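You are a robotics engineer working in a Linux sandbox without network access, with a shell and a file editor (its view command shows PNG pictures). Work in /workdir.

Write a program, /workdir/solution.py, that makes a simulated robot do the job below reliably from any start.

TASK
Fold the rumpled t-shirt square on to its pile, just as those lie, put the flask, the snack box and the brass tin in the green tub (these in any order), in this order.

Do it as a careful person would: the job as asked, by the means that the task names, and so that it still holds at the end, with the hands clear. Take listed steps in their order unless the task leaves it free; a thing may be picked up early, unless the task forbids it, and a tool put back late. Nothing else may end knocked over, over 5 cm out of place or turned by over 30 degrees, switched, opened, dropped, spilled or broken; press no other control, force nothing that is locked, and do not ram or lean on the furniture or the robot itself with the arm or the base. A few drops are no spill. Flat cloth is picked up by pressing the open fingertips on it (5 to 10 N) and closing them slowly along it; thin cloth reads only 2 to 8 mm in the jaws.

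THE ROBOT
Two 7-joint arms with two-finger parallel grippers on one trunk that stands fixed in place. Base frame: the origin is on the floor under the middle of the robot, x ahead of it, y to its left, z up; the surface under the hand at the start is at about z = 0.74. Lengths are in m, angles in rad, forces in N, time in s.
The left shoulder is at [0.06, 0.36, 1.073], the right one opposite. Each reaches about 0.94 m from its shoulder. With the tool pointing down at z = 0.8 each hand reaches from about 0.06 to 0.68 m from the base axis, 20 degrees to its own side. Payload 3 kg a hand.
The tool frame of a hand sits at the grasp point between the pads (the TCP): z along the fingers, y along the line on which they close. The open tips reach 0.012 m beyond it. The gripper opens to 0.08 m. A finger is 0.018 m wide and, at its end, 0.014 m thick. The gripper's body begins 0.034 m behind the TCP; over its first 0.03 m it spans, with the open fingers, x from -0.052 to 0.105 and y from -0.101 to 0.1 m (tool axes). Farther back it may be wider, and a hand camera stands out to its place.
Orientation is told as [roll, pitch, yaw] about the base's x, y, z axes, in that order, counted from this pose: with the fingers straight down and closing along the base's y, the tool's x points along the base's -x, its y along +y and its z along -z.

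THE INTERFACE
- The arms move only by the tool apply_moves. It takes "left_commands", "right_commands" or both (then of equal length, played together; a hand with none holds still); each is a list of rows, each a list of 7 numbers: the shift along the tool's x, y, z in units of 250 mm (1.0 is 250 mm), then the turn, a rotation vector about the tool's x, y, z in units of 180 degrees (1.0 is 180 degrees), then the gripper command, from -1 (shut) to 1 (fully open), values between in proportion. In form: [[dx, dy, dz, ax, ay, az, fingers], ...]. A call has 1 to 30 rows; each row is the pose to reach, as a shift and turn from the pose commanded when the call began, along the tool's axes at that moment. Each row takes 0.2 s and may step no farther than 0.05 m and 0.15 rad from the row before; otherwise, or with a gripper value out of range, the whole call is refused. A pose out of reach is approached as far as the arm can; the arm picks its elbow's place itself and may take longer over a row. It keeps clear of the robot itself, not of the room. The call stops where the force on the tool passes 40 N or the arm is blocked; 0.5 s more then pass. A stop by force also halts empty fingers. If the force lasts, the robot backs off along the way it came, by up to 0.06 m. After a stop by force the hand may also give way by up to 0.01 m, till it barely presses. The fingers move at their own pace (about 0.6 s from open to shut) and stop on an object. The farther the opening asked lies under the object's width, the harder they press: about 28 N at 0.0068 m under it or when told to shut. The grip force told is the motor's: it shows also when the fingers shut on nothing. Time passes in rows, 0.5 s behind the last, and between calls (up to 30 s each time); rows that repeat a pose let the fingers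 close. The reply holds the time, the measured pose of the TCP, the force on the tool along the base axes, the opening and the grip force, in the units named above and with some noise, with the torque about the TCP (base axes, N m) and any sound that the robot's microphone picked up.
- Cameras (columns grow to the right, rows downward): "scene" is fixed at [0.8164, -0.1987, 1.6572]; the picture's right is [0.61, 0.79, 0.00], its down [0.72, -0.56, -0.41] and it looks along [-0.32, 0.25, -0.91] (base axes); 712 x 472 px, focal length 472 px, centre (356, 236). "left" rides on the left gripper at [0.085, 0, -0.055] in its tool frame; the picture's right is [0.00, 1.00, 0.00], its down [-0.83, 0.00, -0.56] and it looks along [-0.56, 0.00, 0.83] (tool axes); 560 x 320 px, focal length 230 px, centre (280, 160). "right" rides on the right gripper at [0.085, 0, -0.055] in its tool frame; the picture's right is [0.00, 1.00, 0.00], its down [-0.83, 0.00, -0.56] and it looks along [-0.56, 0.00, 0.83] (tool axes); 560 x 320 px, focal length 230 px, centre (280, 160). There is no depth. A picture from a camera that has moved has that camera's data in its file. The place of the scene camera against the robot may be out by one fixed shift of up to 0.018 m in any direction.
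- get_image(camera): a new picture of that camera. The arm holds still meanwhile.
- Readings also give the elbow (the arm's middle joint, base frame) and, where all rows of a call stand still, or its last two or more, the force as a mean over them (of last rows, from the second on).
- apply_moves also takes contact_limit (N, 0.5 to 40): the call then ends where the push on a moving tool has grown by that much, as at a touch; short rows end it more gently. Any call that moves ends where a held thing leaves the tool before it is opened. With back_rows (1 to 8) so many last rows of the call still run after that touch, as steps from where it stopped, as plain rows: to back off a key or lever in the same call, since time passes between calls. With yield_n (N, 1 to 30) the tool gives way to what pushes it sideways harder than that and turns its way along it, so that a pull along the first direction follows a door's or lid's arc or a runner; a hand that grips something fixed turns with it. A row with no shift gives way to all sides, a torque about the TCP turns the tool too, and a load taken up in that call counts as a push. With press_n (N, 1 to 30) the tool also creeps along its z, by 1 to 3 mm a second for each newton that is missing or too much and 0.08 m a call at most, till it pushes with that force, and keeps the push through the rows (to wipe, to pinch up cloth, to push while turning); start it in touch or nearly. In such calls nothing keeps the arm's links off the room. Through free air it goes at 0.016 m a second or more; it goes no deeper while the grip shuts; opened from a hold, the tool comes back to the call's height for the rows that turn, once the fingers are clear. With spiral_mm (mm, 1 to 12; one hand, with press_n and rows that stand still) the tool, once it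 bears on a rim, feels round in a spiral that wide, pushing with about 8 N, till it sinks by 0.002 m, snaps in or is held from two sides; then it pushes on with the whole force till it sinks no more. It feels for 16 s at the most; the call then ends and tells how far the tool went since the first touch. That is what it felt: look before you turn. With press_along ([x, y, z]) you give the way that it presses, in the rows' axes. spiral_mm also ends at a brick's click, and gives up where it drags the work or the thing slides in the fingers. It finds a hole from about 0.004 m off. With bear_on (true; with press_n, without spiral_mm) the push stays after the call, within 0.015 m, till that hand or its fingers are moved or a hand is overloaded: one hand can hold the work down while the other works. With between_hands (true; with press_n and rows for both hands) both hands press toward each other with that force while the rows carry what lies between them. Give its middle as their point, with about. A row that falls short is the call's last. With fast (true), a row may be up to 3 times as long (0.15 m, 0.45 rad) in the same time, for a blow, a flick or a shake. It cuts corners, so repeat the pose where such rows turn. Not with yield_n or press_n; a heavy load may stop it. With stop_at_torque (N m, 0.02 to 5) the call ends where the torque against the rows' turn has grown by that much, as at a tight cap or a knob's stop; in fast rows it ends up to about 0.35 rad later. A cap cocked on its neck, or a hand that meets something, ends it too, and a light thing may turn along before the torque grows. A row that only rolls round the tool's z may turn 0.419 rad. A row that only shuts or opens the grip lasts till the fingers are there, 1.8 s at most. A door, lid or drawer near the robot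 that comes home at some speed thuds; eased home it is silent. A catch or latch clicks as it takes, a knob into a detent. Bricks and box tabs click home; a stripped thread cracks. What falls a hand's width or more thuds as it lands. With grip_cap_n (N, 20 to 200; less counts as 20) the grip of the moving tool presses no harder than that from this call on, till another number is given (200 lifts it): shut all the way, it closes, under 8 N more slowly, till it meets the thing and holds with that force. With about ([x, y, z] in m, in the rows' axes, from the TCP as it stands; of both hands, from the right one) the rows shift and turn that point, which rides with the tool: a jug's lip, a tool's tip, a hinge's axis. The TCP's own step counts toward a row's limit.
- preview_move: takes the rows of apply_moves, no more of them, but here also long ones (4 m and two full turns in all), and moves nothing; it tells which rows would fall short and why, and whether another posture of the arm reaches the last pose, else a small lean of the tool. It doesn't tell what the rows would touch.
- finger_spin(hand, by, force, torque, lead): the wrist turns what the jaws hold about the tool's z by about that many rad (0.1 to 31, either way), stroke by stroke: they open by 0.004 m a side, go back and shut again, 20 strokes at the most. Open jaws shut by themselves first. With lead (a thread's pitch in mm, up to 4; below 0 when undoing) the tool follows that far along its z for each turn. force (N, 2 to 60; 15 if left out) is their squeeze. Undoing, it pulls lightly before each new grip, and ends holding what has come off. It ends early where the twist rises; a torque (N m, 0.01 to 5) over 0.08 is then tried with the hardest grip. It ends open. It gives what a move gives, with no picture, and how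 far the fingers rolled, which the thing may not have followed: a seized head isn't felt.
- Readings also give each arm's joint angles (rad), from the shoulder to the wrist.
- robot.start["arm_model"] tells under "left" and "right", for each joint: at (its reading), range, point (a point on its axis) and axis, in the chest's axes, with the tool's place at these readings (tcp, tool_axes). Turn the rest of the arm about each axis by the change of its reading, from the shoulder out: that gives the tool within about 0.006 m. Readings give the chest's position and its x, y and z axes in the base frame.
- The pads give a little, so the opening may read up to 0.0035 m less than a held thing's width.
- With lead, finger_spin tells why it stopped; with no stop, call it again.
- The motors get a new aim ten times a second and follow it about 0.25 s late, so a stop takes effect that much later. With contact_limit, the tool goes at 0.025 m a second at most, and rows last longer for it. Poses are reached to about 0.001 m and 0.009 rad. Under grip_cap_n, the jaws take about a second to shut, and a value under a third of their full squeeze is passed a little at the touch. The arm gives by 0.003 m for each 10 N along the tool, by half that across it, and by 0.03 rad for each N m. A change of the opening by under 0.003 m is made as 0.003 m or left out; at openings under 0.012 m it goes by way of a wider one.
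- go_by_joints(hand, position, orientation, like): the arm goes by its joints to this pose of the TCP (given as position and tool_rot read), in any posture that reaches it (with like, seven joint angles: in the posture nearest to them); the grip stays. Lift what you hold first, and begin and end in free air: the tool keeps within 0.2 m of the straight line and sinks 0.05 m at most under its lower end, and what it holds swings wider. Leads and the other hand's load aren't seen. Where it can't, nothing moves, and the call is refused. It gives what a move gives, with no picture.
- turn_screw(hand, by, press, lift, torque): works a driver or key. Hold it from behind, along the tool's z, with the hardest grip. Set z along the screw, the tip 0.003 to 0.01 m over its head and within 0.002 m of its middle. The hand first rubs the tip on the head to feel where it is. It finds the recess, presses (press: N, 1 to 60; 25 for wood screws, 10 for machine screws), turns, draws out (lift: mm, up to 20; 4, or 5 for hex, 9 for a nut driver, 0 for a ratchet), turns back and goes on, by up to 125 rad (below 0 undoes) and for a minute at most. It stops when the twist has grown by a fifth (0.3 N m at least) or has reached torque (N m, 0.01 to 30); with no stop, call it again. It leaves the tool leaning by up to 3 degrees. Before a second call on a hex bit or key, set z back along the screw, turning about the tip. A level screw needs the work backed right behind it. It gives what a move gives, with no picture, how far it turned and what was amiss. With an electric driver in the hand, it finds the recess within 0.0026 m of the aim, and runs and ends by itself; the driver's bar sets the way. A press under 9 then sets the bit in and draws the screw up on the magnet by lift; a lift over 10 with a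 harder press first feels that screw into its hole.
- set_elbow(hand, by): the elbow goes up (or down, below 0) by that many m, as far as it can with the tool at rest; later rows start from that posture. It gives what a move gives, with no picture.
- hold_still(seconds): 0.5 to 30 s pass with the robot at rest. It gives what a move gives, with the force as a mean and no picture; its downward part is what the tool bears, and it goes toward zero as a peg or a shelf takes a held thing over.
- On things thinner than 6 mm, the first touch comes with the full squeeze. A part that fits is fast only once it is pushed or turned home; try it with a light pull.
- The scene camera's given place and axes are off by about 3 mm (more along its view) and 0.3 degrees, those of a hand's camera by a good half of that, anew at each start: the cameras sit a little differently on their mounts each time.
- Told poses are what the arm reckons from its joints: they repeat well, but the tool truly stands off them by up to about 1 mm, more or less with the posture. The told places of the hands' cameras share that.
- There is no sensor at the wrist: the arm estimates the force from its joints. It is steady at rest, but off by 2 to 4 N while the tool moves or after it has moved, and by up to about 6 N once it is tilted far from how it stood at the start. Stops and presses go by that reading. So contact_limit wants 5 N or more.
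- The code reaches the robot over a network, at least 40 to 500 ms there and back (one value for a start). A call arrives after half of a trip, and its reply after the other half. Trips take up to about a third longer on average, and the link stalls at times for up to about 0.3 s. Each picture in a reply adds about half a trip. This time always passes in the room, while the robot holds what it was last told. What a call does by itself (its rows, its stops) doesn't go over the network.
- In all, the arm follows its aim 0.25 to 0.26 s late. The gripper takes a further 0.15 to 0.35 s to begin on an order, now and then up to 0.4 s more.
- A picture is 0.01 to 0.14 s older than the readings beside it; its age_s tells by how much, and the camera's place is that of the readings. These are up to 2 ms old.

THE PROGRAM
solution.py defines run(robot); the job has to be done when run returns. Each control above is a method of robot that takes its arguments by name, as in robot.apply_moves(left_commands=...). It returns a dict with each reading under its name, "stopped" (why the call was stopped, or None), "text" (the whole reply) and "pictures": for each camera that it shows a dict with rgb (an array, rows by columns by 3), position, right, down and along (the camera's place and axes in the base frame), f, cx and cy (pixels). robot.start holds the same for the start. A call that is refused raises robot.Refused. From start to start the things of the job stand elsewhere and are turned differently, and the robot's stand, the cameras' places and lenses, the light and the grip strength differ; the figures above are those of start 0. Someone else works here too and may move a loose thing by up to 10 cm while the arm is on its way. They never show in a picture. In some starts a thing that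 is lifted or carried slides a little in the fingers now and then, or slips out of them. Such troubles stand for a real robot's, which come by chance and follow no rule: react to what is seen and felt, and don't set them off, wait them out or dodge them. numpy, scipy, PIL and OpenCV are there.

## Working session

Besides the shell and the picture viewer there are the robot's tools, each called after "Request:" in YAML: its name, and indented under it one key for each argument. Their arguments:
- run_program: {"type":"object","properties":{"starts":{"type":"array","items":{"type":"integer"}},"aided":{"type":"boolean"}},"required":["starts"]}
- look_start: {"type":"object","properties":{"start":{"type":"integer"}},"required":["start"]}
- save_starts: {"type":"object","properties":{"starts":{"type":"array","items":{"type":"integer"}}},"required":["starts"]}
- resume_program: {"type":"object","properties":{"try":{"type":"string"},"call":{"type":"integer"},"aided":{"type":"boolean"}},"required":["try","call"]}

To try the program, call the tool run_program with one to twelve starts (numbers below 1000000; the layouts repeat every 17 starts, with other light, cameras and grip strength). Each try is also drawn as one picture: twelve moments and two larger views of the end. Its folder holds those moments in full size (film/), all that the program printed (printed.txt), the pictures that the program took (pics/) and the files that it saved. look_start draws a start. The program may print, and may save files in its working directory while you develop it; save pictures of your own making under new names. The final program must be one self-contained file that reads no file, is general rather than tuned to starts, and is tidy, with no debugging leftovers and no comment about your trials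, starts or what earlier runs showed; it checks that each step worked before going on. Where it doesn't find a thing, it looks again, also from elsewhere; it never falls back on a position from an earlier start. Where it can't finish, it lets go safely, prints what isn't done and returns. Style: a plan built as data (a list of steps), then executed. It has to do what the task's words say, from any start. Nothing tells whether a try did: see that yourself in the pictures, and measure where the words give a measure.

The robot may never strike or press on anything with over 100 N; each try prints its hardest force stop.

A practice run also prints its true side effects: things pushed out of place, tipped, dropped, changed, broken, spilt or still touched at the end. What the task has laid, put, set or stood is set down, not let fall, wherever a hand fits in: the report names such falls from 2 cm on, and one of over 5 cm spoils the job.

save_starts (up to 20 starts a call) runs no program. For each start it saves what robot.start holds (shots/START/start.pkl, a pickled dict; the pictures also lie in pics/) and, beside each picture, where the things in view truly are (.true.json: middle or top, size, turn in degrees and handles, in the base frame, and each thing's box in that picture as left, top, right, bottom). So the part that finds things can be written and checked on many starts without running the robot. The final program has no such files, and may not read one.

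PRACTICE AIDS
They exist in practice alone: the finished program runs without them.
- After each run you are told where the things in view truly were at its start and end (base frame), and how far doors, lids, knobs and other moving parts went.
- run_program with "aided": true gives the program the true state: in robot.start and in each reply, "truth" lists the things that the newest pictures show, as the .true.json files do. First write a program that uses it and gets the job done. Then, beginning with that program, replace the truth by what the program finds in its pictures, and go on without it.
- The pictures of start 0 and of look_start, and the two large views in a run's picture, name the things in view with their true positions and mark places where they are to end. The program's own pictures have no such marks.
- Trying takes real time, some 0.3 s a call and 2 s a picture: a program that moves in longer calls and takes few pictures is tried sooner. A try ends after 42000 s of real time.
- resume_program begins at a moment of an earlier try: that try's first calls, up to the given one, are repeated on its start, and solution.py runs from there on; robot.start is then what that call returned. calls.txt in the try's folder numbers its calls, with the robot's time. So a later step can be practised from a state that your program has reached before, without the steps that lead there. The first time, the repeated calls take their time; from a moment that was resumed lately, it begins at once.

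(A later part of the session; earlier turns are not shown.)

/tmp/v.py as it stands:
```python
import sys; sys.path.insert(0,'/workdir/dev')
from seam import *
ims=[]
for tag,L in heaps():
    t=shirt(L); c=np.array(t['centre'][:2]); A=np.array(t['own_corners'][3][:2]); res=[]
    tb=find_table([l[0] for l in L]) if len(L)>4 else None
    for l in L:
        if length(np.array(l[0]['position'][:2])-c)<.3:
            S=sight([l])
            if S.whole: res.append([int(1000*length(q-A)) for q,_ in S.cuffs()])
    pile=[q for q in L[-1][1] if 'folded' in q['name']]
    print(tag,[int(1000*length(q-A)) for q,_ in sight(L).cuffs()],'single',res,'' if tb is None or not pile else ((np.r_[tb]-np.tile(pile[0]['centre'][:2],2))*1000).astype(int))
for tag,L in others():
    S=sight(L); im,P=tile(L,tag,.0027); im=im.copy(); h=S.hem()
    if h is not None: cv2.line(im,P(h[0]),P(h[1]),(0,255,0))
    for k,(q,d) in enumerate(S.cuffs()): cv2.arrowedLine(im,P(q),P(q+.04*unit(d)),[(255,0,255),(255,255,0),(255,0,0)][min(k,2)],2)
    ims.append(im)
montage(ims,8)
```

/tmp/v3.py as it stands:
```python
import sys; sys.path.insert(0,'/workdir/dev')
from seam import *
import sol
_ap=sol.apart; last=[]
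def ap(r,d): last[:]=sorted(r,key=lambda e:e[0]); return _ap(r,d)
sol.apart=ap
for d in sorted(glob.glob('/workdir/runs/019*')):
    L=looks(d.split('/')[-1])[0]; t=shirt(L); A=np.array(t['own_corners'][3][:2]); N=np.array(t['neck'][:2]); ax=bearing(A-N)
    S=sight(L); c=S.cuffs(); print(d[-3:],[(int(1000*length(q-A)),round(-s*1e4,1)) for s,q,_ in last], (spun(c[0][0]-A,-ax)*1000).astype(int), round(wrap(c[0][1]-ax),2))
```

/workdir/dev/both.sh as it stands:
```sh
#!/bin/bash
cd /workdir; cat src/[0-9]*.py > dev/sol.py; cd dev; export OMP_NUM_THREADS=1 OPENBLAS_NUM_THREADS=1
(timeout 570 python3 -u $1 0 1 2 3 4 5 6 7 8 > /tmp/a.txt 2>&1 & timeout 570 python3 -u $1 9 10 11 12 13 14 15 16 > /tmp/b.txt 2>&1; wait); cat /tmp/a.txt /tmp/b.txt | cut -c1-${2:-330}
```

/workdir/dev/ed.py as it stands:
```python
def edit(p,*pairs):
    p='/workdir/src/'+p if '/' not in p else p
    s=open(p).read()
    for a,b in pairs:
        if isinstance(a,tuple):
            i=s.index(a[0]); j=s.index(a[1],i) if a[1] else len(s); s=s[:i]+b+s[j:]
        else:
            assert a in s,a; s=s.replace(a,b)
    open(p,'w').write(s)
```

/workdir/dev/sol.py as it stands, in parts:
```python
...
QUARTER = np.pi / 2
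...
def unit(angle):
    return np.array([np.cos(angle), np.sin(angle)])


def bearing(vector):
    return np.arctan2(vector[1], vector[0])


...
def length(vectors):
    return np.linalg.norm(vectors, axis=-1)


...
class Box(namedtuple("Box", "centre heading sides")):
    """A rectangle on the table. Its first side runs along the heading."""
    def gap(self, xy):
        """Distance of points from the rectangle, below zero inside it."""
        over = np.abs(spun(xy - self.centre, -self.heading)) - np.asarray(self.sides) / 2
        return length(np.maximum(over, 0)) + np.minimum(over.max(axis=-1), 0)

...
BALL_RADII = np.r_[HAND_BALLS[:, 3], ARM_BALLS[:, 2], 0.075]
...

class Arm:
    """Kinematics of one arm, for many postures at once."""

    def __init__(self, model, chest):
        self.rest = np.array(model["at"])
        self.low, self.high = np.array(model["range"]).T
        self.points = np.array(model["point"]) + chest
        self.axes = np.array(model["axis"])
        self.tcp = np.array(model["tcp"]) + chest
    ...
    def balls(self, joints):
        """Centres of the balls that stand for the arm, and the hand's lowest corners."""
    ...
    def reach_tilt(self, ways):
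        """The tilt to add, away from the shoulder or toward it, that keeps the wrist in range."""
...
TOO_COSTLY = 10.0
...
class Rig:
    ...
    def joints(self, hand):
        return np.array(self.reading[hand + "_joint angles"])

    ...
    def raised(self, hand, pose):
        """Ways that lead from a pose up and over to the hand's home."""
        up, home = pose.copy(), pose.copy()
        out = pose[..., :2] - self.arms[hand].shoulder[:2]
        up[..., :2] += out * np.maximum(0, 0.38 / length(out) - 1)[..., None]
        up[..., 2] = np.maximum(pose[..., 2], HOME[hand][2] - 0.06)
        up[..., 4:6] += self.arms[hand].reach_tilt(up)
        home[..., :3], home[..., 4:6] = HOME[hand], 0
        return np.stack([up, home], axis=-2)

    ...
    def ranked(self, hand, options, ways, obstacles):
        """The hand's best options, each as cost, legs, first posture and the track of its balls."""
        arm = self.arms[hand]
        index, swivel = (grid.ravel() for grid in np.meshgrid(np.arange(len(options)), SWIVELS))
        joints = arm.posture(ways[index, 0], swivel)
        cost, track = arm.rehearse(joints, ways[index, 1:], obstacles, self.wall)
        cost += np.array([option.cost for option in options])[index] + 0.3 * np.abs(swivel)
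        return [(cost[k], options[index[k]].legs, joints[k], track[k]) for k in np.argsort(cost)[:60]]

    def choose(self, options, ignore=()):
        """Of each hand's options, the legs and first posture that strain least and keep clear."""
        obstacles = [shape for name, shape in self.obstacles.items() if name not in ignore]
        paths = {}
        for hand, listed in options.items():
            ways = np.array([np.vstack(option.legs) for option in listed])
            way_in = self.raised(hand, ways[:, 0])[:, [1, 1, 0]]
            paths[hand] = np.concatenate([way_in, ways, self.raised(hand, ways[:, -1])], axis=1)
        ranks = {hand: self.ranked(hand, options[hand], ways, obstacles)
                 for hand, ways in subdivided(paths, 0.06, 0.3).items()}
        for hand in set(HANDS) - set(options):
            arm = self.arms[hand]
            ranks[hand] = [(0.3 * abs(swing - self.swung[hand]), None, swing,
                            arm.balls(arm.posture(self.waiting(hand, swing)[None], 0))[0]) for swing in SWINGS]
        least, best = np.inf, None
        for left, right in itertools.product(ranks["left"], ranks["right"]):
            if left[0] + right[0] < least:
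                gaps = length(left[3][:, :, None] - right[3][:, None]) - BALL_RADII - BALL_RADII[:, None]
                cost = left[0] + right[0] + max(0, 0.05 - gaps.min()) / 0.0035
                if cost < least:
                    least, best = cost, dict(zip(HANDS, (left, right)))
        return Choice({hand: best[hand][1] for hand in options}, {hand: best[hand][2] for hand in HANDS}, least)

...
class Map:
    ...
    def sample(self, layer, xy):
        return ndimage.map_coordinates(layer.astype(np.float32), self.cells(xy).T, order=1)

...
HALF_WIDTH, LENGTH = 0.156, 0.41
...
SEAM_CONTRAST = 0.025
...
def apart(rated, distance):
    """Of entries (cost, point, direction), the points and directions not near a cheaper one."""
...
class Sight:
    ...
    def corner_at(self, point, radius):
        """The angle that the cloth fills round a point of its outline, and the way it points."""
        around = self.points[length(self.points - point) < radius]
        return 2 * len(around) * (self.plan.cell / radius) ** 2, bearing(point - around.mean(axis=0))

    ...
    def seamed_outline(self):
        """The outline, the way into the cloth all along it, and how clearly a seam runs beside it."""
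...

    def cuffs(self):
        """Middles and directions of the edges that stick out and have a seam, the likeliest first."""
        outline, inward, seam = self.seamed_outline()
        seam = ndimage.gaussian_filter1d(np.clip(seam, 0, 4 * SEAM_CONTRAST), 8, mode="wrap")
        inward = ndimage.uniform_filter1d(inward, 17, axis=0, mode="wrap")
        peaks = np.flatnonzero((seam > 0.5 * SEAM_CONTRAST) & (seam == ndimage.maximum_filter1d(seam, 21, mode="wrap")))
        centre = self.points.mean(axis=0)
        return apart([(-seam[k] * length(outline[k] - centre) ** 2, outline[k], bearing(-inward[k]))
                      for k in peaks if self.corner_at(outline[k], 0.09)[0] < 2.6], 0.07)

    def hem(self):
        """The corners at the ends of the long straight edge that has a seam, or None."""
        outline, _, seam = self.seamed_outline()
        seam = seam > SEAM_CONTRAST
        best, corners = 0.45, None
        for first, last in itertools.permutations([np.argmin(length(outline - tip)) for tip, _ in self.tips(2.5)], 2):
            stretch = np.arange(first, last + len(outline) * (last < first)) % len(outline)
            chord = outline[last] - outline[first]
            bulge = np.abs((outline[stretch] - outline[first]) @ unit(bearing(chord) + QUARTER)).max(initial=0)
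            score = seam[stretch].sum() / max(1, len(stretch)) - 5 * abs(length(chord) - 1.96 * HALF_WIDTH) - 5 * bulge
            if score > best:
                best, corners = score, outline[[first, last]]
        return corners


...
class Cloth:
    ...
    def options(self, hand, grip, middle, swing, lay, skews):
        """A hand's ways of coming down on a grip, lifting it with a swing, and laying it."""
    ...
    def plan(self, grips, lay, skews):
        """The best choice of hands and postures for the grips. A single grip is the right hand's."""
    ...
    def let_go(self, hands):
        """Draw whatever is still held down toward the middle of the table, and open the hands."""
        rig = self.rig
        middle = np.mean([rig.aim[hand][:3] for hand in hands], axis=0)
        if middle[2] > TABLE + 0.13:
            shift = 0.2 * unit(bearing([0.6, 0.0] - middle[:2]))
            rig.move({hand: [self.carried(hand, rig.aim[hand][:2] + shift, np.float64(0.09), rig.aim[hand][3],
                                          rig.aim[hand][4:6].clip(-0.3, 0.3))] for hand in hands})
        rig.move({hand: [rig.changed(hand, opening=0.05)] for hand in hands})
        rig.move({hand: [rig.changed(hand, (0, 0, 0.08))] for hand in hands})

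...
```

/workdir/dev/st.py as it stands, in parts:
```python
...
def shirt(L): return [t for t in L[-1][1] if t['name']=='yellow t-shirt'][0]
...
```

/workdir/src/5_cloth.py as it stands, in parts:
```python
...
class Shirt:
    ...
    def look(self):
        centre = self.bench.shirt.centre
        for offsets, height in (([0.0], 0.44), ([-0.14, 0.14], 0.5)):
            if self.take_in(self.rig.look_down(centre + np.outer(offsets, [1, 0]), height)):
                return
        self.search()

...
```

View /workdir/view/a.png

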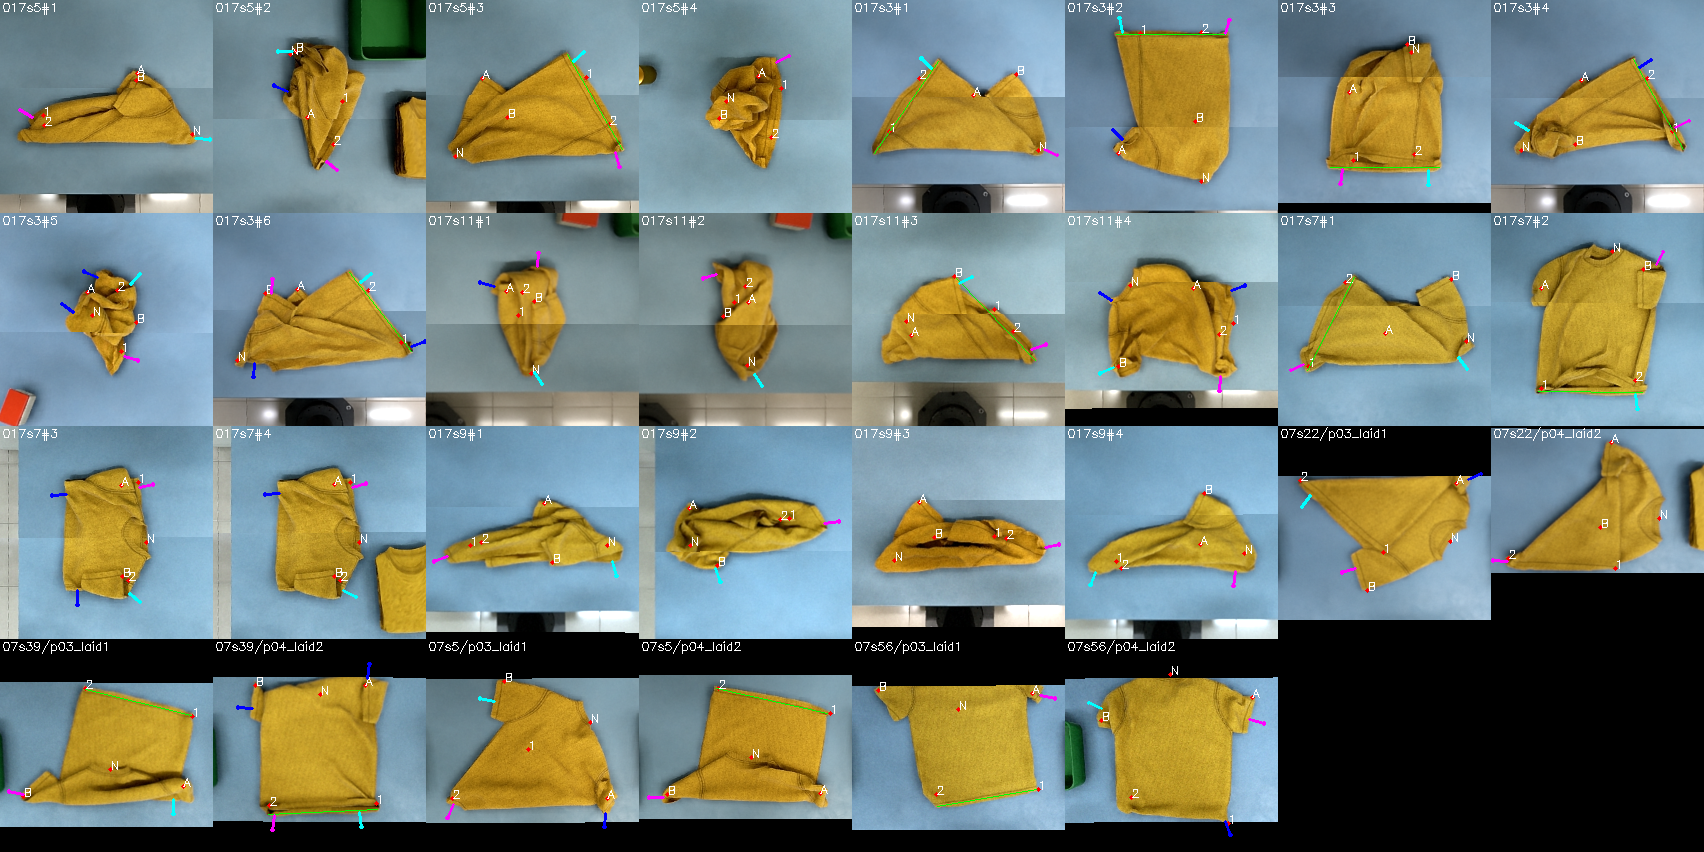

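```bash
cd /workdir; python3 - <<'E'
import sys; sys.path.insert(0,'dev')
from ed import edit
edit('3_shirt.py',(('    def cuffs(self):','    def hem(self):'),'''    def width_at(self, point, direction):
        """How far the cloth runs on, unbroken, through a point and across a direction."""
        steps = np.arange(-100, 101)[:, None] * self.plan.cell * unit(direction + QUARTER)
        labels, _ = ndimage.label(self.plan.sample(self.cloth, point + steps) > 0.5)
        return np.count_nonzero(labels == labels[100]) * self.plan.cell

    def cuffs(self):
        """Middles and directions of the short straight edges with a seam, the likeliest cuff first."""
        outline, inward, seam = self.seamed_outline()
        inward = ndimage.uniform_filter1d(inward, 15, axis=0, mode="wrap")
        seam = np.clip(seam, 0, 4 * SEAM_CONTRAST) * length(inward) ** 4
        seam = ndimage.gaussian_filter1d(seam, 7, mode="wrap")
        peaks = (seam > SEAM_CONTRAST / 2) & (seam == ndimage.maximum_filter1d(seam, 21, mode="wrap"))
        edges = [(seam[k], outline[k], bearing(-inward[k])) for k in np.flatnonzero(peaks)]
        centre = self.points.mean(axis=0)
        return apart([(-clear * length(point - centre) ** 2, point, direction) for clear, point, direction in edges
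                      if 0.04 < self.width_at(point - 0.02 * unit(direction), direction) < 0.15], 0.07)

'''))
E
cat src/[0-9]*.py > dev/sol.py; python3 /tmp/v3.py | sed 's/np.float64//g'; python3 /tmp/v.py | cut -c1-70
```

```text
102 [(152, (2.7))] [ -63 -138] -1.4
103 [(227, (2.6)), (155, (2.1)), (180, (1.9)), (65, (1.8))] [-225  -34] -2.74
104 [(156, (2.7)), (61, (2.0)), (183, (2.0))] [ -69 -140] -1.39
106 [(154, (2.6)), (60, (1.7))] [ -69 -137] -1.42
108 [(176, (3.6)), (224, (3.3)), (155, (2.3))] [-173   34] 2.08
110 [(157, (3.0)), (184, (2.5))] [ -69 -140] -1.38
112 [(181, (2.4)), (152, (2.2))] [-178   35] 2.15
114 [(159, (2.5)), (182, (2.5))] [ -70 -143] -1.38
115 [(176, (3.0)), (153, (2.5))] [-173   33] 2.11
116 [(153, (2.7)), (183, (2.3))] [ -66 -138] -1.35
117 [(155, (3.0)), (63, (3.0)), (180, (2.3))] [ -64 -141] -1.35
118 [(151, (3.1))] [ -61 -138] -1.29
17s5 [222, 69, 134] single [] 
17s3 [68, 208] single [] 
17s11 [65, 143] single [] 
17s7 [71] single [] 
17s9 [226, 152] single [] 
11_s0 [28, 155] single [[28, 157]] 
11_s1 [22, 222, 157] single [[22, 157]] 
11_s2 [27, 198, 150] single [[27, 150]] 
11_s3 [22, 161, 175] single [] 
11_s4 [23, 147, 225] single [[39, 129]] 
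11_s5 [25, 231, 150] single [] 
11_s6 [29, 152, 186] single [[58, 152]] 
11_s7 [57, 149] single [[57, 149]] 
11_s8 [34, 169] single [] 
2_s10 [68, 137] single [] 
2_s11 [52, 156] single [] 
2_s12 [23, 187, 157] single [[23, 157]] 
2_s13 [26, 182, 154] single [] 
2_s14 [152] single [[23, 152]] 
2_s15 [186, 228, 151] single [[186, 228, 151]] 
2_s16 [22, 188] single [] 
12_s9 [58, 144] single [[58, 144, 184]] 
17_s0 [158, 60] single [[27, 158]] [-240 -345  479 1045]
```

View /workdir/view/a.png

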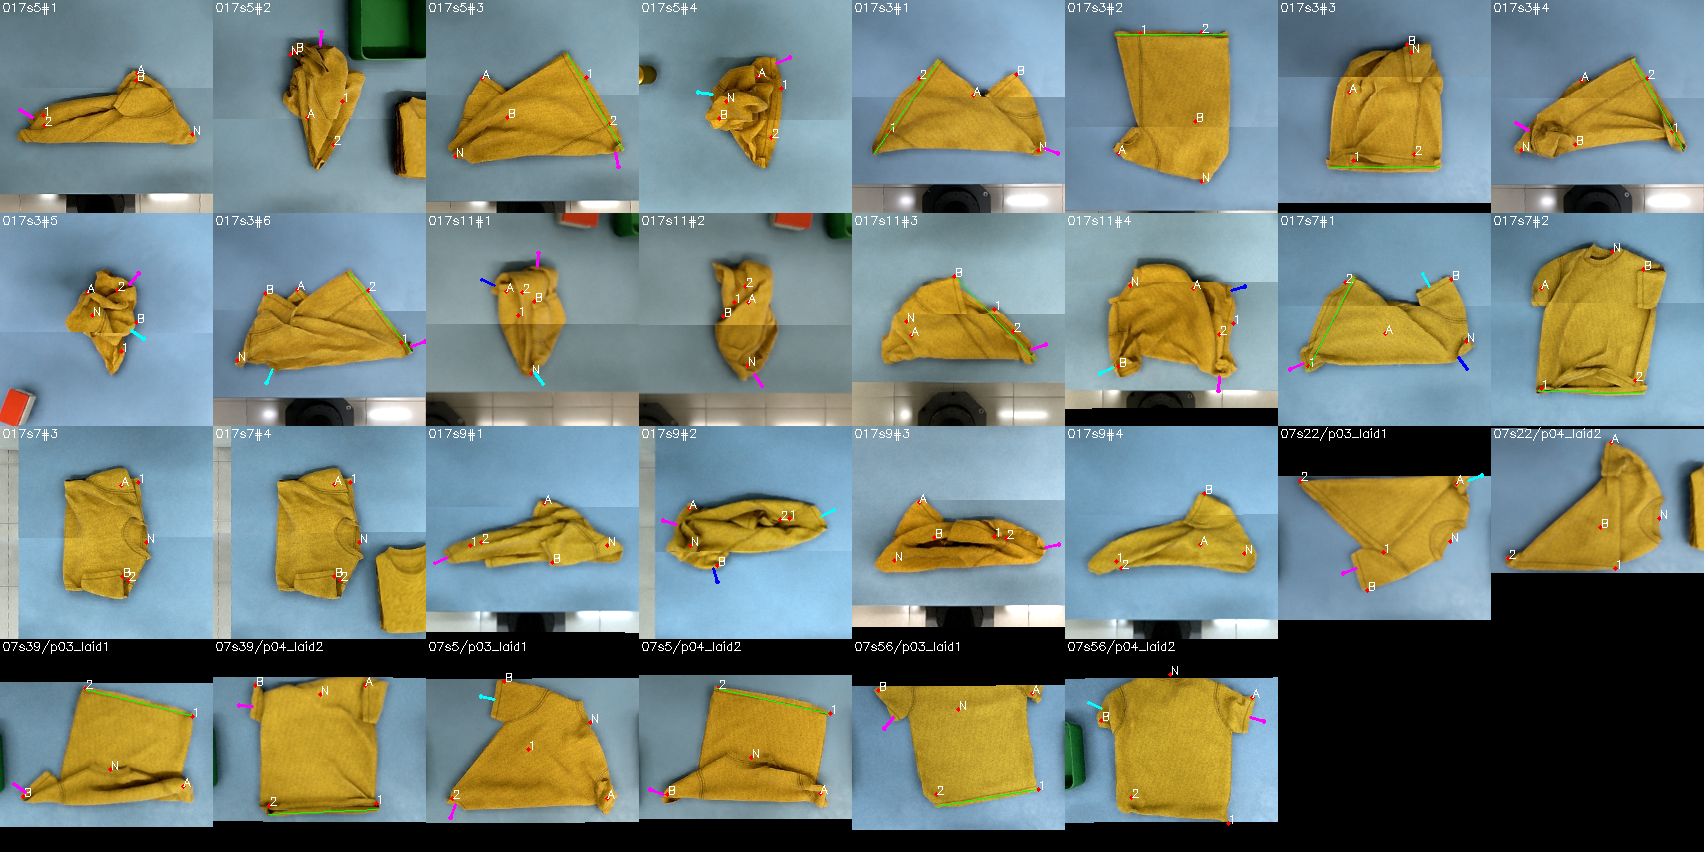

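```bash
cd /workdir; python3 - <<'E'
import sys; sys.path.insert(0,'dev')
from ed import edit
edit('3_shirt.py',(('    def width_at(self','    def hem(self):'),'''    def cuffs(self):
        """Middles and directions of the edges that stick out and have a seam, the likeliest first."""
        outline, inward, seam = self.seamed_outline()
        inward = ndimage.uniform_filter1d(inward, 15, axis=0, mode="wrap")
        seam = np.clip(seam, 0, 4 * SEAM_CONTRAST) * length(inward) ** 6
        seam = ndimage.gaussian_filter1d(seam, 7, mode="wrap")
        peaks = (seam > SEAM_CONTRAST / 2) & (seam == ndimage.maximum_filter1d(seam, 21, mode="wrap"))
        hem, centre = self.hem(), self.points.mean(axis=0)
        if hem is not None:
            peaks &= Box(hem.mean(axis=0), bearing(hem[0] - hem[1]), (2 * HALF_WIDTH, 0)).gap(outline) > 0.05
        return apart([(-seam[k] * length(outline[k] - centre) ** 2, outline[k], bearing(-inward[k]))
                      for k in np.flatnonzero(peaks) if 1.1 < self.corner_at(outline[k], 0.09)[0] < 2.6], 0.07)

'''))
E
cat src/[0-9]*.py > dev/sol.py; python3 /tmp/v3.py | sed 's/np.float64//g'; python3 /tmp/v.py | cut -c1-70
```

```text
102 [(31, (6.3)), (152, (2.7))] [31  0] -0.44
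103 [(26, (6.9)), (155, (2.1)), (180, (1.9))] [25 -7] -0.55
104 [(26, (7.7)), (156, (2.6)), (183, (1.9))] [26 -3] -0.49
106 [(27, (8.7)), (154, (2.6))] [27 -2] -0.47
108 [(26, (4.7)), (176, (3.5)), (223, (2.6)), (155, (2.3))] [25 -6] -0.5
110 [(25, (7.6)), (157, (3.0)), (218, (2.5)), (184, (2.4))] [24 -5] -0.5
112 [(22, (5.7)), (181, (2.3)), (152, (2.2))] [22 -3] -0.58
114 [(25, (4.7)), (159, (2.5)), (182, (2.5)), (225, (2.1))] [24 -6] -0.47
115 [(28, (7.2)), (176, (2.9)), (153, (2.5))] [27 -4] -0.48
116 [(25, (5.1)), (153, (2.7)), (183, (2.2))] [25 -4] -0.5
117 [(28, (8.5)), (157, (2.9)), (180, (2.3))] [27 -6] -0.52
118 [(26, (9.2)), (151, (3.0))] [26 -2] -0.46
17s5 [23, 222, 134] single [] 
17s3 [24, 123, 208] single [] 
17s11 [27, 143] single [] 
17s7 [26] single [] 
17s9 [24, 223, 152] single [] 
11_s0 [28] single [[28, 158]] 
11_s1 [21, 157, 221] single [[21, 157]] 
11_s2 [27, 198, 150] single [[27, 150]] 
11_s3 [22, 161, 175] single [] 
11_s4 [22, 162, 214] single [[130, 214]] 
11_s5 [25, 187, 150] single [] 
11_s6 [29, 152, 186] single [[28, 152]] 
11_s7 [22, 149] single [[22, 149]] 
11_s8 [169] single [] 
2_s10 [23, 137] single [] 
2_s11 [24, 156] single [] 
2_s12 [23, 187, 158] single [[23, 158]] 
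2_s13 [199, 26, 181, 154] single [] 
2_s14 [22, 152] single [[23, 152]] 
2_s15 [26, 186, 226, 151] single [[26, 186, 226, 151]] 
2_s16 [21, 188] single [] 
12_s9 [23, 144] single [[23, 144]] 
17_s0 [25, 158] single [[26, 158]] [-240 -345  479 1045]
```

View /workdir/view/a.png

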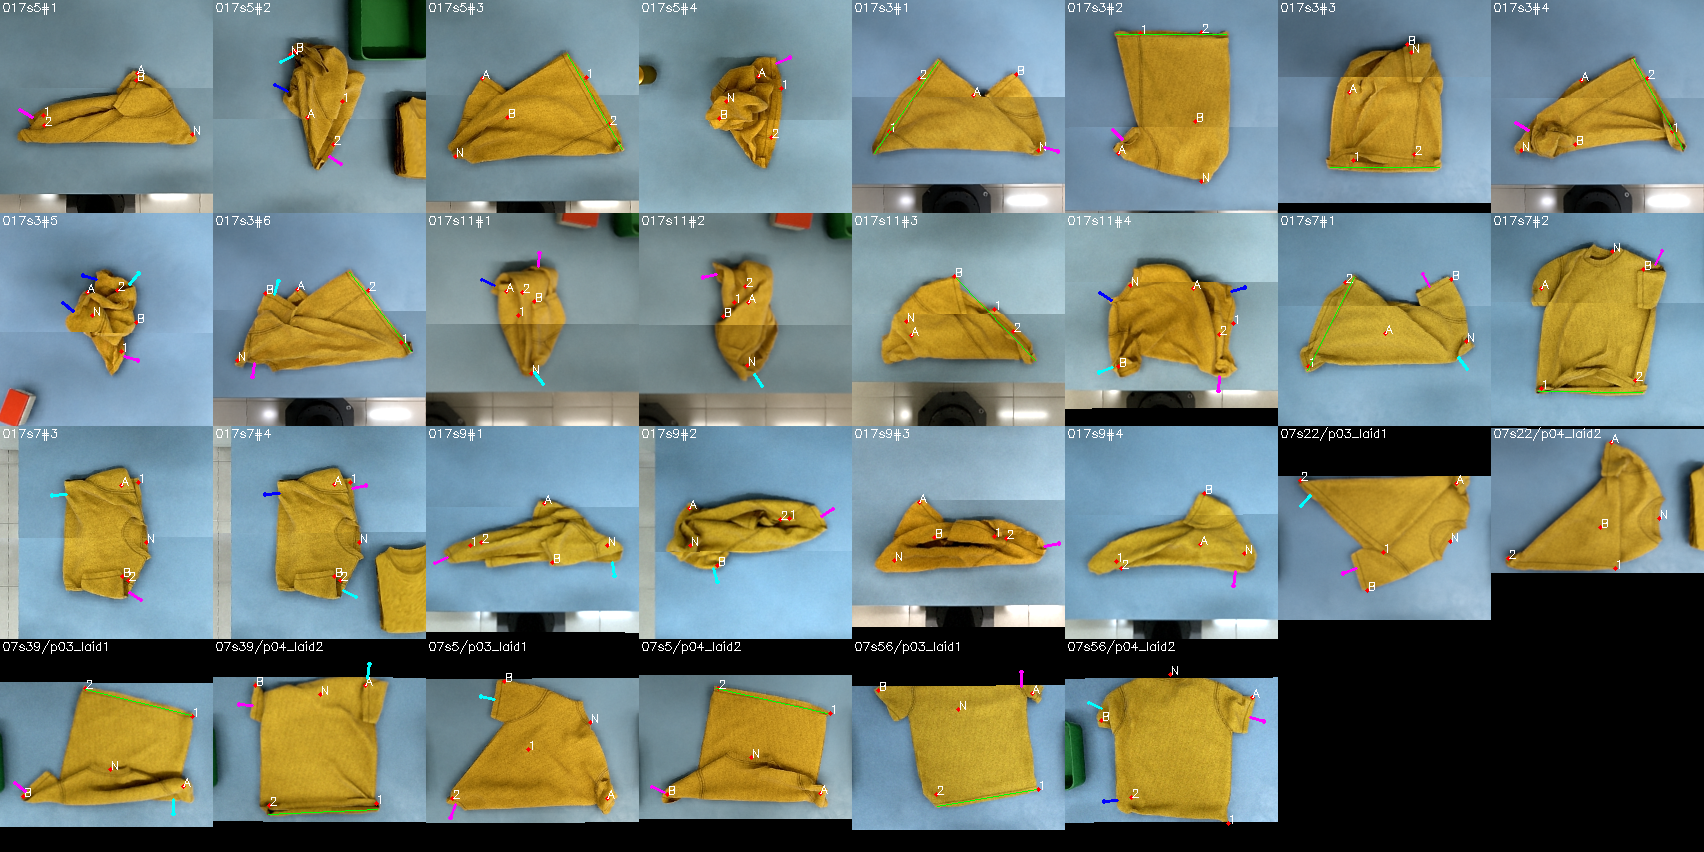

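```bash
cd /workdir; python3 - <<'E'
import sys; sys.path.insert(0,'dev')
from ed import edit
edit('5_cloth.py',('''        centre = self.bench.shirt.centre
        for offsets, height in (([0.0], 0.44), ([-0.14, 0.14], 0.5)):''','''        centre, _, sides = self.bench.shirt
        for offsets, height in (([0.0], np.clip(1.45 * max(sides), 0.35, 0.44)), ([-0.14, 0.14], 0.5)):'''))
E
dev/both.sh k_all.py 520
```

```text
0 near 0.45 hang 1.9 catch 6.4 MISS right [ 0.452 -0.229 0.888] [0.018] [0.86/0.12,0.86/-0.16] hem 2.2 [0.49/0.13,0.49/-0.17] hem 2.2 [0.86/0.13,0.86/-0.17] hem 0.3 | flip [0.76/0.22,0.46/0.22] double 6.5 | flip False False P 3.3 | TROUBLE | TROUBLE P 4.0 t=386 cpu 80
1 near 0.40 hang 1.0 catch 4.2 [0.81/0.12,0.81/-0.16] hem 0.3 [0.44/0.13,0.44/-0.17] hem 2.2 [0.81/0.13,0.81/-0.17] hem 0.3 | flip [0.74/0.22,0.44/0.22] double 4.1 [0.44/0.13,0.44/-0.17] hem 2.9 | flip [0.41/0.22,0.69/0.21] double 6.8 P 0.0 | TROUBLE | TROUBLE P 4.0 t=473 cpu 67
2 near 0.24 hang 3.9 catch 3.0 [0.79/0.12,0.79/-0.16] hem 0.3 [0.41/0.13,0.41/-0.17] hem 1.1 [0.79/0.13,0.79/-0.17] hem 0.3 | flip [0.71/0.22,0.41/0.22] double 3.4 [0.41/0.13,0.41/-0.17] hem 1.3 | flip [0.41/0.22,0.70/0.21] double 5.0 P 0.0 | [0.39/-0.05,0.56/-0.05] pile 2.7 | TROUBLE P 4.0 t=538 cpu 68
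3 near 0.30 hang 1.4 catch 3.1 [0.79/0.12,0.79/-0.16] hem 0.3 [0.41/0.13,0.41/-0.17] hem 1.1 [0.79/0.13,0.79/-0.17] hem 0.3 | flip [0.71/0.22,0.41/0.22] double 4.6 [0.41/0.13,0.41/-0.17] hem 1.3 | flip [0.41/0.21,0.70/0.21] double 5.8 P 0.0 | [0.44/-0.05,0.61/-0.05] pile 4.2 | TROUBLE P 4.0 t=527 cpu 54
4 near 0.45 hang 1.3 catch 7.2 MISS left [0.446 0.189 0.889] [0.018] [0.86/0.12,0.86/-0.16] hem 2.9 [0.49/0.13,0.49/-0.17] hem 2.2 [0.86/0.13,0.86/-0.17] hem 0.3 | flip [0.46/0.02,0.75/0.02] double 4.7 | flip False False P 0.0 | TROUBLE | TROUBLE P 4.0 t=399 cpu 107
5 near 0.24 hang 2.9 catch 3.0 [0.79/0.12,0.79/-0.16] hem 0.3 [0.41/0.13,0.41/-0.17] hem 1.1 [0.79/0.13,0.79/-0.17] hem 0.3 | flip [0.71/0.22,0.41/0.22] double 3.4 [0.41/0.13,0.41/-0.17] hem 1.3 | flip [0.41/0.22,0.70/0.21] double 5.0 P 0.0 | [0.39/-0.05,0.56/-0.05] pile 2.7 | TROUBLE P 4.0 t=535 cpu 55
6 near 0.25 hang 3.0 catch 3.1 [0.79/0.12,0.79/-0.15] hem 0.3 [0.41/0.13,0.41/-0.17] hem 1.3 [0.79/0.13,0.79/-0.17] hem 0.3 | flip [0.71/0.22,0.41/0.22] double 3.7 [0.41/0.13,0.41/-0.17] hem 1.2 | flip [0.41/0.22,0.70/0.21] double 4.8 P 0.0 | [0.39/-0.05,0.55/-0.05] pile 2.8 | TROUBLE P 4.0 t=520 cpu 52
7 near 0.20 hang 4.6 catch 3.3 [0.79/0.11,0.79/-0.15] hem 0.3 [0.79/0.13,0.79/-0.17] hem 0.3 [0.79/0.13,0.79/-0.17] hem 0.3 | flip [0.71/0.22,0.41/0.22] double 3.4 | flip False [0.41/0.22,0.70/0.21] double 5.0 P 0.0 | [0.34/-0.05,0.51/-0.05] pile 2.9 | TROUBLE P 4.0 t=488 cpu 51
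9 near 0.24 hang 1.5 catch 3.0 [0.79/0.12,0.79/-0.16] hem 0.3 [0.41/0.13,0.41/-0.17] hem 1.1 [0.79/0.13,0.79/-0.17] hem 0.3 | flip [0.71/0.22,0.41/0.22] double 3.4 [0.41/0.13,0.41/-0.17] hem 1.3 | flip [0.41/0.22,0.70/0.21] double 5.0 P 0.0 | [0.39/-0.05,0.56/-0.05] pile 2.7 | TROUBLE P 4.0 t=524 cpu 59
10 near 0.30 hang 1.4 catch 3.1 [0.79/0.12,0.79/-0.15] hem 0.3 [0.41/0.13,0.41/-0.17] hem 1.3 [0.79/0.13,0.79/-0.17] hem 0.3 | flip [0.71/0.22,0.41/0.22] double 3.7 [0.41/0.13,0.41/-0.17] hem 1.2 | flip [0.41/0.22,0.70/0.21] double 4.7 P 0.0 | [0.44/-0.05,0.60/-0.05] pile 4.7 | TROUBLE P 4.0 t=530 cpu 68
11 near 0.35 hang 1.4 catch 3.0 [0.79/0.12,0.79/-0.15] hem 0.3 [0.41/0.13,0.41/-0.17] hem 1.3 [0.79/0.13,0.79/-0.17] hem 0.3 | flip [0.71/0.22,0.41/0.22] double 3.7 [0.41/0.13,0.41/-0.17] hem 1.2 | flip [0.41/0.22,0.70/0.21] double 4.7 P 0.0 | [0.46/-0.05,0.63/-0.05] pile 5.8 | TROUBLE P 4.0 t=535 cpu 65
12 near 0.25 hang 3.0 catch 3.0 [0.79/0.12,0.79/-0.15] hem 0.3 [0.41/0.13,0.41/-0.17] hem 1.3 [0.79/0.13,0.79/-0.17] hem 0.3 | flip [0.71/0.22,0.41/0.22] double 3.7 [0.41/0.13,0.41/-0.17] hem 1.2 | flip [0.41/0.22,0.70/0.21] double 4.7 P 0.0 | [0.39/-0.05,0.55/-0.05] pile 2.8 | TROUBLE P 4.0 t=529 cpu 60
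13 near 0.24 hang 1.7 MISS right [ 0.418 -0.286 0.767] [0.008] MISS right [ 0.418 -0.286 0.761] [0.011] MISS right [ 0.418 -0.286 0.756] [0.01] MISS right [ 0.418 -0.286 0.756] [0.005] catch 3.1 [0.79/0.12,0.79/-0.16] hem 0.3 [0.41/0.13,0.41/-0.17] hem 1.1 [0.79/0.13,0.79/-0.17] hem 0.3 | flip [0.75/0.22,0.45/0.22] double 4.8 [0.41/0.13,0.41/-0.17] hem 1.3 | flip [0.41/0.22,0.70/0.21] double 5.0 P 0.0 | [0.39/-0.05,0.56/-0.05] pile 2.7 | TROUBLE P 4.0 t=526 cpu 50
14 near 0.30 hang 2.9 catch 3.0 [0.79/0.12,0.79/-0.16] hem 0.3 [0.41/0.13,0.41/-0.17] hem 1.1 [0.79/0.13,0.79/-0.17] hem 0.3 | flip [0.67/0.22,0.37/0.22] double 3.1 [0.41/0.13,0.41/-0.17] hem 1.3 | flip [0.41/0.22,0.70/0.21] double 5.1 P 0.0 | [0.44/-0.05,0.61/-0.05] pile 4.1 | TROUBLE P 4.0 t=527 cpu 48
15 near 0.25 hang 2.5 catch 3.0 [0.79/0.11,0.79/-0.15] hem 0.3 [0.41/0.13,0.41/-0.17] hem 1.1 [0.79/0.13,0.79/-0.17] hem 0.3 | flip [0.71/0.22,0.41/0.22] double 3.4 [0.41/0.13,0.41/-0.17] hem 1.3 | flip [0.41/0.22,0.70/0.21] double 5.0 P 0.0 | [0.39/-0.05,0.55/-0.05] pile 2.8 | TROUBLE P 4.0 t=528 cpu 53
16 near 0.35 hang 1.5 catch 3.0 [0.79/0.12,0.79/-0.15] hem 0.3 [0.41/0.12,0.41/-0.16] hem 1.3 [0.79/0.13,0.79/-0.17] hem 0.3 | flip [0.71/0.22,0.41/0.22] double 3.4 [0.41/0.13,0.41/-0.17] hem 1.3 | flip [0.41/0.22,0.70/0.21] double 5.0 P 0.0 | [0.46/-0.05,0.63/-0.05] pile 4.2 | TROUBLE P 4.0 t=505 cpu 51
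```

```bash
cd /workdir/dev; cat k_v.py; export OMP_NUM_THREADS=1 OPENBLAS_NUM_THREADS=1; (python3 k_v.py 1 p > /tmp/a.txt 2>&1 & python3 k_v.py 0 p > /tmp/b.txt 2>&1; wait); cat /tmp/a.txt /tmp/b.txt | cut -c1-220
```

```text
from kin import *
import kin,io,contextlib
n=int(sys.argv[1]); what=sys.argv[2]
r=Kin(n); rig=Rig(r); bench=Bench(rig); sh=Shirt(rig,bench)
with contextlib.redirect_stdout(io.StringIO()): bench.survey(); sh.find(); bench.clear_room()
print('L',n,{k:b.centre.round(2).tolist() for k,b in bench.things.items()}); near=bench.low[0]; e=max(.41,near+.045)-.02
def see(c): r.cloth=c; bench.shirt=Box(np.vstack(c).mean(0),0,(.4,.4)); sh.look()
_c=Rig.choose; ON=[0]
def ch(s,o,*a):
    c=_c(s,o,*a)
    if ON[0] and c.cost>1.5 and len(list(c.legs.values())[0][0])!=1 or ON[0] and len(list(c.legs.values())[0])>3 and c.cost>1.5: explain(s,c)
    return c
Rig.choose=ch; H=[[HALF_WIDTH, LENGTH], [-HALF_WIDTH, LENGTH]]; ON[0]=1
if 'h' in what: sh.look(); sh.hang_and_spread()
if 'e' in what: see([np.array([[e,.22],[e+.28,.1],[e+.17,-.1],[e+.22,-.22],[e,-.24]])]); print(sh.spread_by_hem(np.array([[e,.22],[e+.28,.1]])))
if 'f' in what: see(flat([e+.41,-.02],np.pi)); L=sh.sight.fit(FLAT)[0]; print('| flip',sh.spread_by_hem(L.place(H),True))
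if 'p' in what:
    ON[0]=0; bench.shirt=Box(np.array([.58,.12]),0,(.5,.22)); r.cloth=[]; bench.fetch_pile(); p=bench.things['pile']; ON[0]=1
    for sg in(1,-1):
        bench.note('pile',p); see(doubled([max(.56,near+.2),PILE_STAND[1]+.25-sg*CREASE/2],sg*QUARTER)); print('|',sg)
        try: sh.fold_onto_pile()
        except Trouble as e: print('TROUBLE')
L 1 {'tub': [0.86, -0.54], 'flask': [0.45, -0.89], 'snack box': [0.59, 0.38], 'brass tin': [0.82, 0.38], 'pile': [0.64, -0.61]}
    slide_pile 0.0 
| 1
  cost 10.3
    left 30.4 at 52/58 [ 0.47  0.05  0.98 -0.02  0.24 -0.34] miss 14 margin j4 0.45 elbow 2.59 jump 0.85 pinch [ 0.69  0.22  0.76 -1.57  0.   -0.15]
    right 0.1 at 52/58 [ 0.61 -0.07  0.98  3.12 -0.25 -0.25] miss 1 margin j2 0.87 elbow 1.48 jump 0.42 pinch [ 0.69  0.06  0.76  1.57  0.   -0.15]
    gap 0.030 (np.int64(37), np.int64(10), np.int64(14))
  cost 21.6
    left 1.1 at 56/66 [ 0.47 -0.19  0.98 -0.02  0.29  0.34] miss 2 margin j7 0.71 elbow 1.42 jump 0.39 pinch [ 0.5   0.21  0.76 -1.57  0.   -0.  ]
    right 6.4 at 4/66 [ 0.5  -0.06  0.99  1.57  0.   -0.11] miss 4 margin j4 0.89 elbow 2.15 jump 0.48 pinch [ 0.5   0.06  0.76  1.57  0.   -0.15]
    gap 0.006 (np.int64(20), np.int64(17), np.int64(17))
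TROUBLE
| -1
  cost 18.2
    left 3.2 at 37/57 [ 0.62 -0.31  0.89 -3.16  0.2  -0.7 ] miss 3 margin j2 0.40 elbow 1.04 jump 0.21 pinch [ 0.5   0.19  0.76 -1.57  0.   -0.3 ]
    right 0.6 at 37/57 [ 0.46 -0.32  0.89 -0.02  0.15  0.08] miss 0 margin j4 0.23 elbow 2.81 jump 0.37 pinch [ 0.5   0.03  0.76  1.57 -0.   -0.15]
    gap 0.010 (np.int64(18), np.int64(17), np.int64(10))
  cost 18.3
    left 0.0 at 0/67 [ 0.53  0.32  1.02 -1.57 -0.    0.  ] miss 0 margin j4 0.64 elbow 2.40 jump 0.11 pinch [ 0.69  0.18  0.76 -1.57  0.   -0.  ]
    right 0.0 at 0/67 [ 0.53 -0.29  1.02  1.57 -0.   -0.02] miss 0 margin j4 0.65 elbow 2.39 jump 0.12 pinch [ 0.69  0.03  0.76  1.57 -0.   -0.15]
    gap -0.007 (np.int64(50), np.int64(17), np.int64(17))
TROUBLE
L 0 {'tub': [0.89, -0.44], 'flask': [0.51, -0.94], 'snack box': [0.51, -0.77], 'brass tin': [0.51, -0.67], 'pile': [0.69, -0.66]}
    slide_pile 3.3 
| 1
  cost 12.1
    left 44.9 at 57/64 [ 0.46  0.05  0.98  0.02  0.39 -0.34] miss 21 margin j4 0.36 elbow 2.68 jump 1.00 pinch [ 0.74  0.21  0.76 -1.58 -0.   -0.15]
    right 1.9 at 61/64 [ 0.54 -0.24  1.01  3.16 -0.08 -0.09] miss 2 margin j4 0.79 elbow 2.25 jump 0.47 pinch [0.74 0.05 0.76 1.56 0.   0.3 ]
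    gap 0.046 (np.int64(42), np.int64(10), np.int64(14))
  cost 20.2
    left 0.0 at 0/66 [ 0.51  0.32  1.02 -1.58 -0.   -0.02] miss 0 margin j4 0.58 elbow 2.46 jump 0.04 pinch [ 0.56  0.21  0.76 -1.58 -0.   -0.15]
    right 7.4 at 13/66 [0.56 0.06 0.76 1.56 0.   0.  ] miss 0 margin j2 0.77 elbow 1.73 jump 0.01 pinch [0.56 0.06 0.76 1.56 0.   0.  ]
    gap 0.016 (np.int64(33), np.int64(9), np.int64(14))
TROUBLE
| -1
  cost 19.5
    left 0.2 at 36/57 [ 0.62 -0.34  0.86 -3.12  0.3  -0.82] miss 0 margin j2 0.45 elbow 0.94 jump 0.24 pinch [ 0.55  0.18  0.76 -1.57  0.   -0.15]
    right 0.1 at 37/57 [ 0.47 -0.32  0.89  0.02  0.15  0.08] miss 0 margin j4 0.25 elbow 2.79 jump 0.37 pinch [ 0.55  0.03  0.76  1.57  0.   -0.15]
    gap -0.009 (np.int64(36), np.int64(17), np.int64(4))
  cost 17.8
    left 0.0 at 0/67 [ 0.53  0.32  1.02 -1.57 -0.    0.  ] miss 0 margin j4 0.65 elbow 2.39 jump 0.12 pinch [ 0.74  0.19  0.76 -1.57  0.   -0.  ]
    right 0.0 at 0/67 [ 0.53 -0.29  1.02  1.57  0.    0.02] miss 0 margin j4 0.65 elbow 2.39 jump 0.11 pinch [ 0.74  0.03  0.76  1.57 -0.    0.15]
    gap -0.006 (np.int64(51), np.int64(17), np.int64(17))
TROUBLE
```

```bash
cd /workdir; python3 - <<'E'
import sys; sys.path.insert(0,'dev')
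from ed import edit
edit('1_arms.py',('''        up[..., 4:6] += self.arms[hand].reach_tilt(up)
''','''        up[..., 4:6] *= np.maximum(0, 1 - (up - pose)[..., 2:3] / 0.12)
        up[..., 4:6] += self.arms[hand].reach_tilt(up)
'''),
('''        return [(cost[k], options[index[k]].legs, joints[k], track[k]) for k in np.argsort(cost)[:60]]
''','''        order = np.argsort(cost)[:max(1, np.count_nonzero(cost < TOO_COSTLY))]
        return [(cost[k], options[index[k]].legs, joints[k], track[k].astype(np.float32)) for k in order]
'''),
('''                gaps = length(left[3][:, :, None] - right[3][:, None]) - BALL_RADII - BALL_RADII[:, None]
                cost = left[0] + right[0] + max(0, 0.05 - gaps.min()) / 0.0035
''','''                cost = left[0] + right[0] + max(0, 0.05 - least_gap(left[3], right[3])) / 0.0035
'''),
('''class Arm:''','''def least_gap(first, second):
    """How near two arms come to each other, given the tracks of their balls."""
    squares = ((first ** 2).sum(axis=2)[:, :, None] + (second ** 2).sum(axis=2)[:, None]
               - 2 * first @ second.transpose(0, 2, 1))
    return (np.sqrt(np.abs(squares.min(axis=0))) - BALL_RADII - BALL_RADII[:, None]).min()


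class Arm:'''))
E
cat src/[0-9]*.py > dev/sol.py; cd dev; export OMP_NUM_THREADS=1 OPENBLAS_NUM_THREADS=1; (time python3 k_v.py 1 p > /tmp/a.txt 2>&1 & python3 k_v.py 0 p > /tmp/b.txt 2>&1; wait); cat /tmp/a.txt /tmp/b.txt | cut -c1-220
```

```text
L 1 {'tub': [0.86, -0.54], 'flask': [0.45, -0.89], 'snack box': [0.59, 0.38], 'brass tin': [0.82, 0.38], 'pile': [0.64, -0.61]}
    slide_pile 0.0 
| 1
  cost 12.2
    left 6.5 at 50/58 [ 0.46 -0.01  0.94 -0.02  0.32 -0.29] miss 3 margin j4 0.64 elbow 2.40 jump 0.63 pinch [ 0.69  0.22  0.76 -1.57  0.   -0.15]
    right 0.0 at 0/58 [ 0.52 -0.29  1.02  1.57 -0.   -0.  ] miss 0 margin j4 0.64 elbow 2.40 jump 0.14 pinch [ 0.69  0.06  0.76  1.57  0.   -0.15]
    gap 0.027 (np.int64(51), np.int64(9), np.int64(16))
  cost 27.5
    left 0.2 at 43/66 [ 0.47  0.06  0.89 -0.02  0.45 -0.09] miss 1 margin j4 0.49 elbow 2.55 jump 0.26 pinch [ 0.5   0.21  0.76 -1.57 -0.    0.15]
    right 0.0 at 0/66 [ 0.5  -0.28  1.02  1.57 -0.   -0.  ] miss 0 margin j4 0.56 elbow 2.47 jump 0.11 pinch [ 0.5   0.06  0.76  1.57  0.   -0.15]
    gap -0.034 (np.int64(33), np.int64(9), np.int64(14))
TROUBLE
| -1
  cost 25.5
    left 1.0 at 37/58 [ 0.62 -0.35  0.86 -3.16  0.3  -0.81] miss 0 margin j2 0.42 elbow 0.90 jump 0.29 pinch [ 0.5   0.18  0.76 -1.57  0.   -0.  ]
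    right 2.1 at 4/58 [ 0.5  -0.08  0.99  1.57 -0.   -0.  ] miss 2 margin j4 0.78 elbow 2.26 jump 0.34 pinch [ 0.5   0.03  0.76  1.57 -0.   -0.15]
    gap -0.020 (np.int64(50), np.int64(15), np.int64(10))
  cost 18.9
    left 0.0 at 0/67 [ 0.53  0.32  1.02 -1.57 -0.    0.  ] miss 0 margin j4 0.64 elbow 2.40 jump 0.11 pinch [ 0.69  0.18  0.76 -1.57  0.   -0.  ]
    right 0.0 at 0/67 [ 0.53 -0.29  1.02  1.57 -0.   -0.  ] miss 0 margin j4 0.64 elbow 2.39 jump 0.11 pinch [ 0.69  0.03  0.76  1.57 -0.   -0.15]
    gap -0.009 (np.int64(50), np.int64(17), np.int64(17))
TROUBLE
L 0 {'tub': [0.89, -0.44], 'flask': [0.51, -0.94], 'snack box': [0.51, -0.77], 'brass tin': [0.63, -0.93], 'pile': [0.69, -0.66]}
    slide_pile 3.2 
| 1
  cost 11.6
    left 4.2 at 56/64 [ 0.46 -0.    0.97  0.02  0.2  -0.17] miss 3 margin j4 0.69 elbow 2.35 jump 0.35 pinch [ 0.74  0.22  0.76 -1.58 -0.   -0.3 ]
    right 0.0 at 0/64 [ 0.53 -0.29  1.02  1.56  0.02  0.01] miss 0 margin j4 0.65 elbow 2.39 jump 0.14 pinch [0.74 0.05 0.76 1.56 0.   0.3 ]
    gap 0.027 (np.int64(56), np.int64(9), np.int64(16))
  cost 25.9
    left 0.0 at 0/66 [ 0.51  0.32  1.02 -1.58 -0.    0.  ] miss 0 margin j4 0.58 elbow 2.46 jump 0.05 pinch [ 0.56  0.21  0.76 -1.58 -0.   -0.  ]
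    right 0.4 at 3/66 [ 0.53 -0.11  1.    1.56 -0.   -0.  ] miss 1 margin j4 0.82 elbow 2.22 jump 0.31 pinch [ 0.56  0.06  0.76  1.56 -0.   -0.15]
    gap -0.029 (np.int64(55), np.int64(10), np.int64(15))
TROUBLE
| -1
  cost 22.3
    left 0.1 at 36/57 [ 0.62 -0.34  0.86 -3.12  0.3  -0.82] miss 0 margin j2 0.44 elbow 0.94 jump 0.24 pinch [ 0.56  0.18  0.76 -1.57  0.   -0.  ]
    right 1.5 at 38/57 [ 0.47 -0.28  0.92  0.02  0.3   0.02] miss 0 margin j4 0.21 elbow 2.83 jump 0.17 pinch [ 0.55  0.03  0.76  1.57  0.   -0.15]
    gap -0.012 (np.int64(49), np.int64(15), np.int64(10))
  cost 16.0
    left 0.0 at 0/67 [ 0.53  0.32  1.02 -1.57 -0.    0.  ] miss 0 margin j4 0.65 elbow 2.39 jump 0.12 pinch [ 0.74  0.19  0.76 -1.57  0.   -0.  ]
    right 0.0 at 0/67 [ 0.53 -0.29  1.02  1.57  0.01  0.  ] miss 0 margin j4 0.65 elbow 2.39 jump 0.11 pinch [ 0.74  0.02  0.76  1.57 -0.    0.3 ]
    gap 0.002 (np.int64(51), np.int64(17), np.int64(17))
TROUBLE
real	0m15.450s
user	0m15.213s
sys	0m0.128s
```

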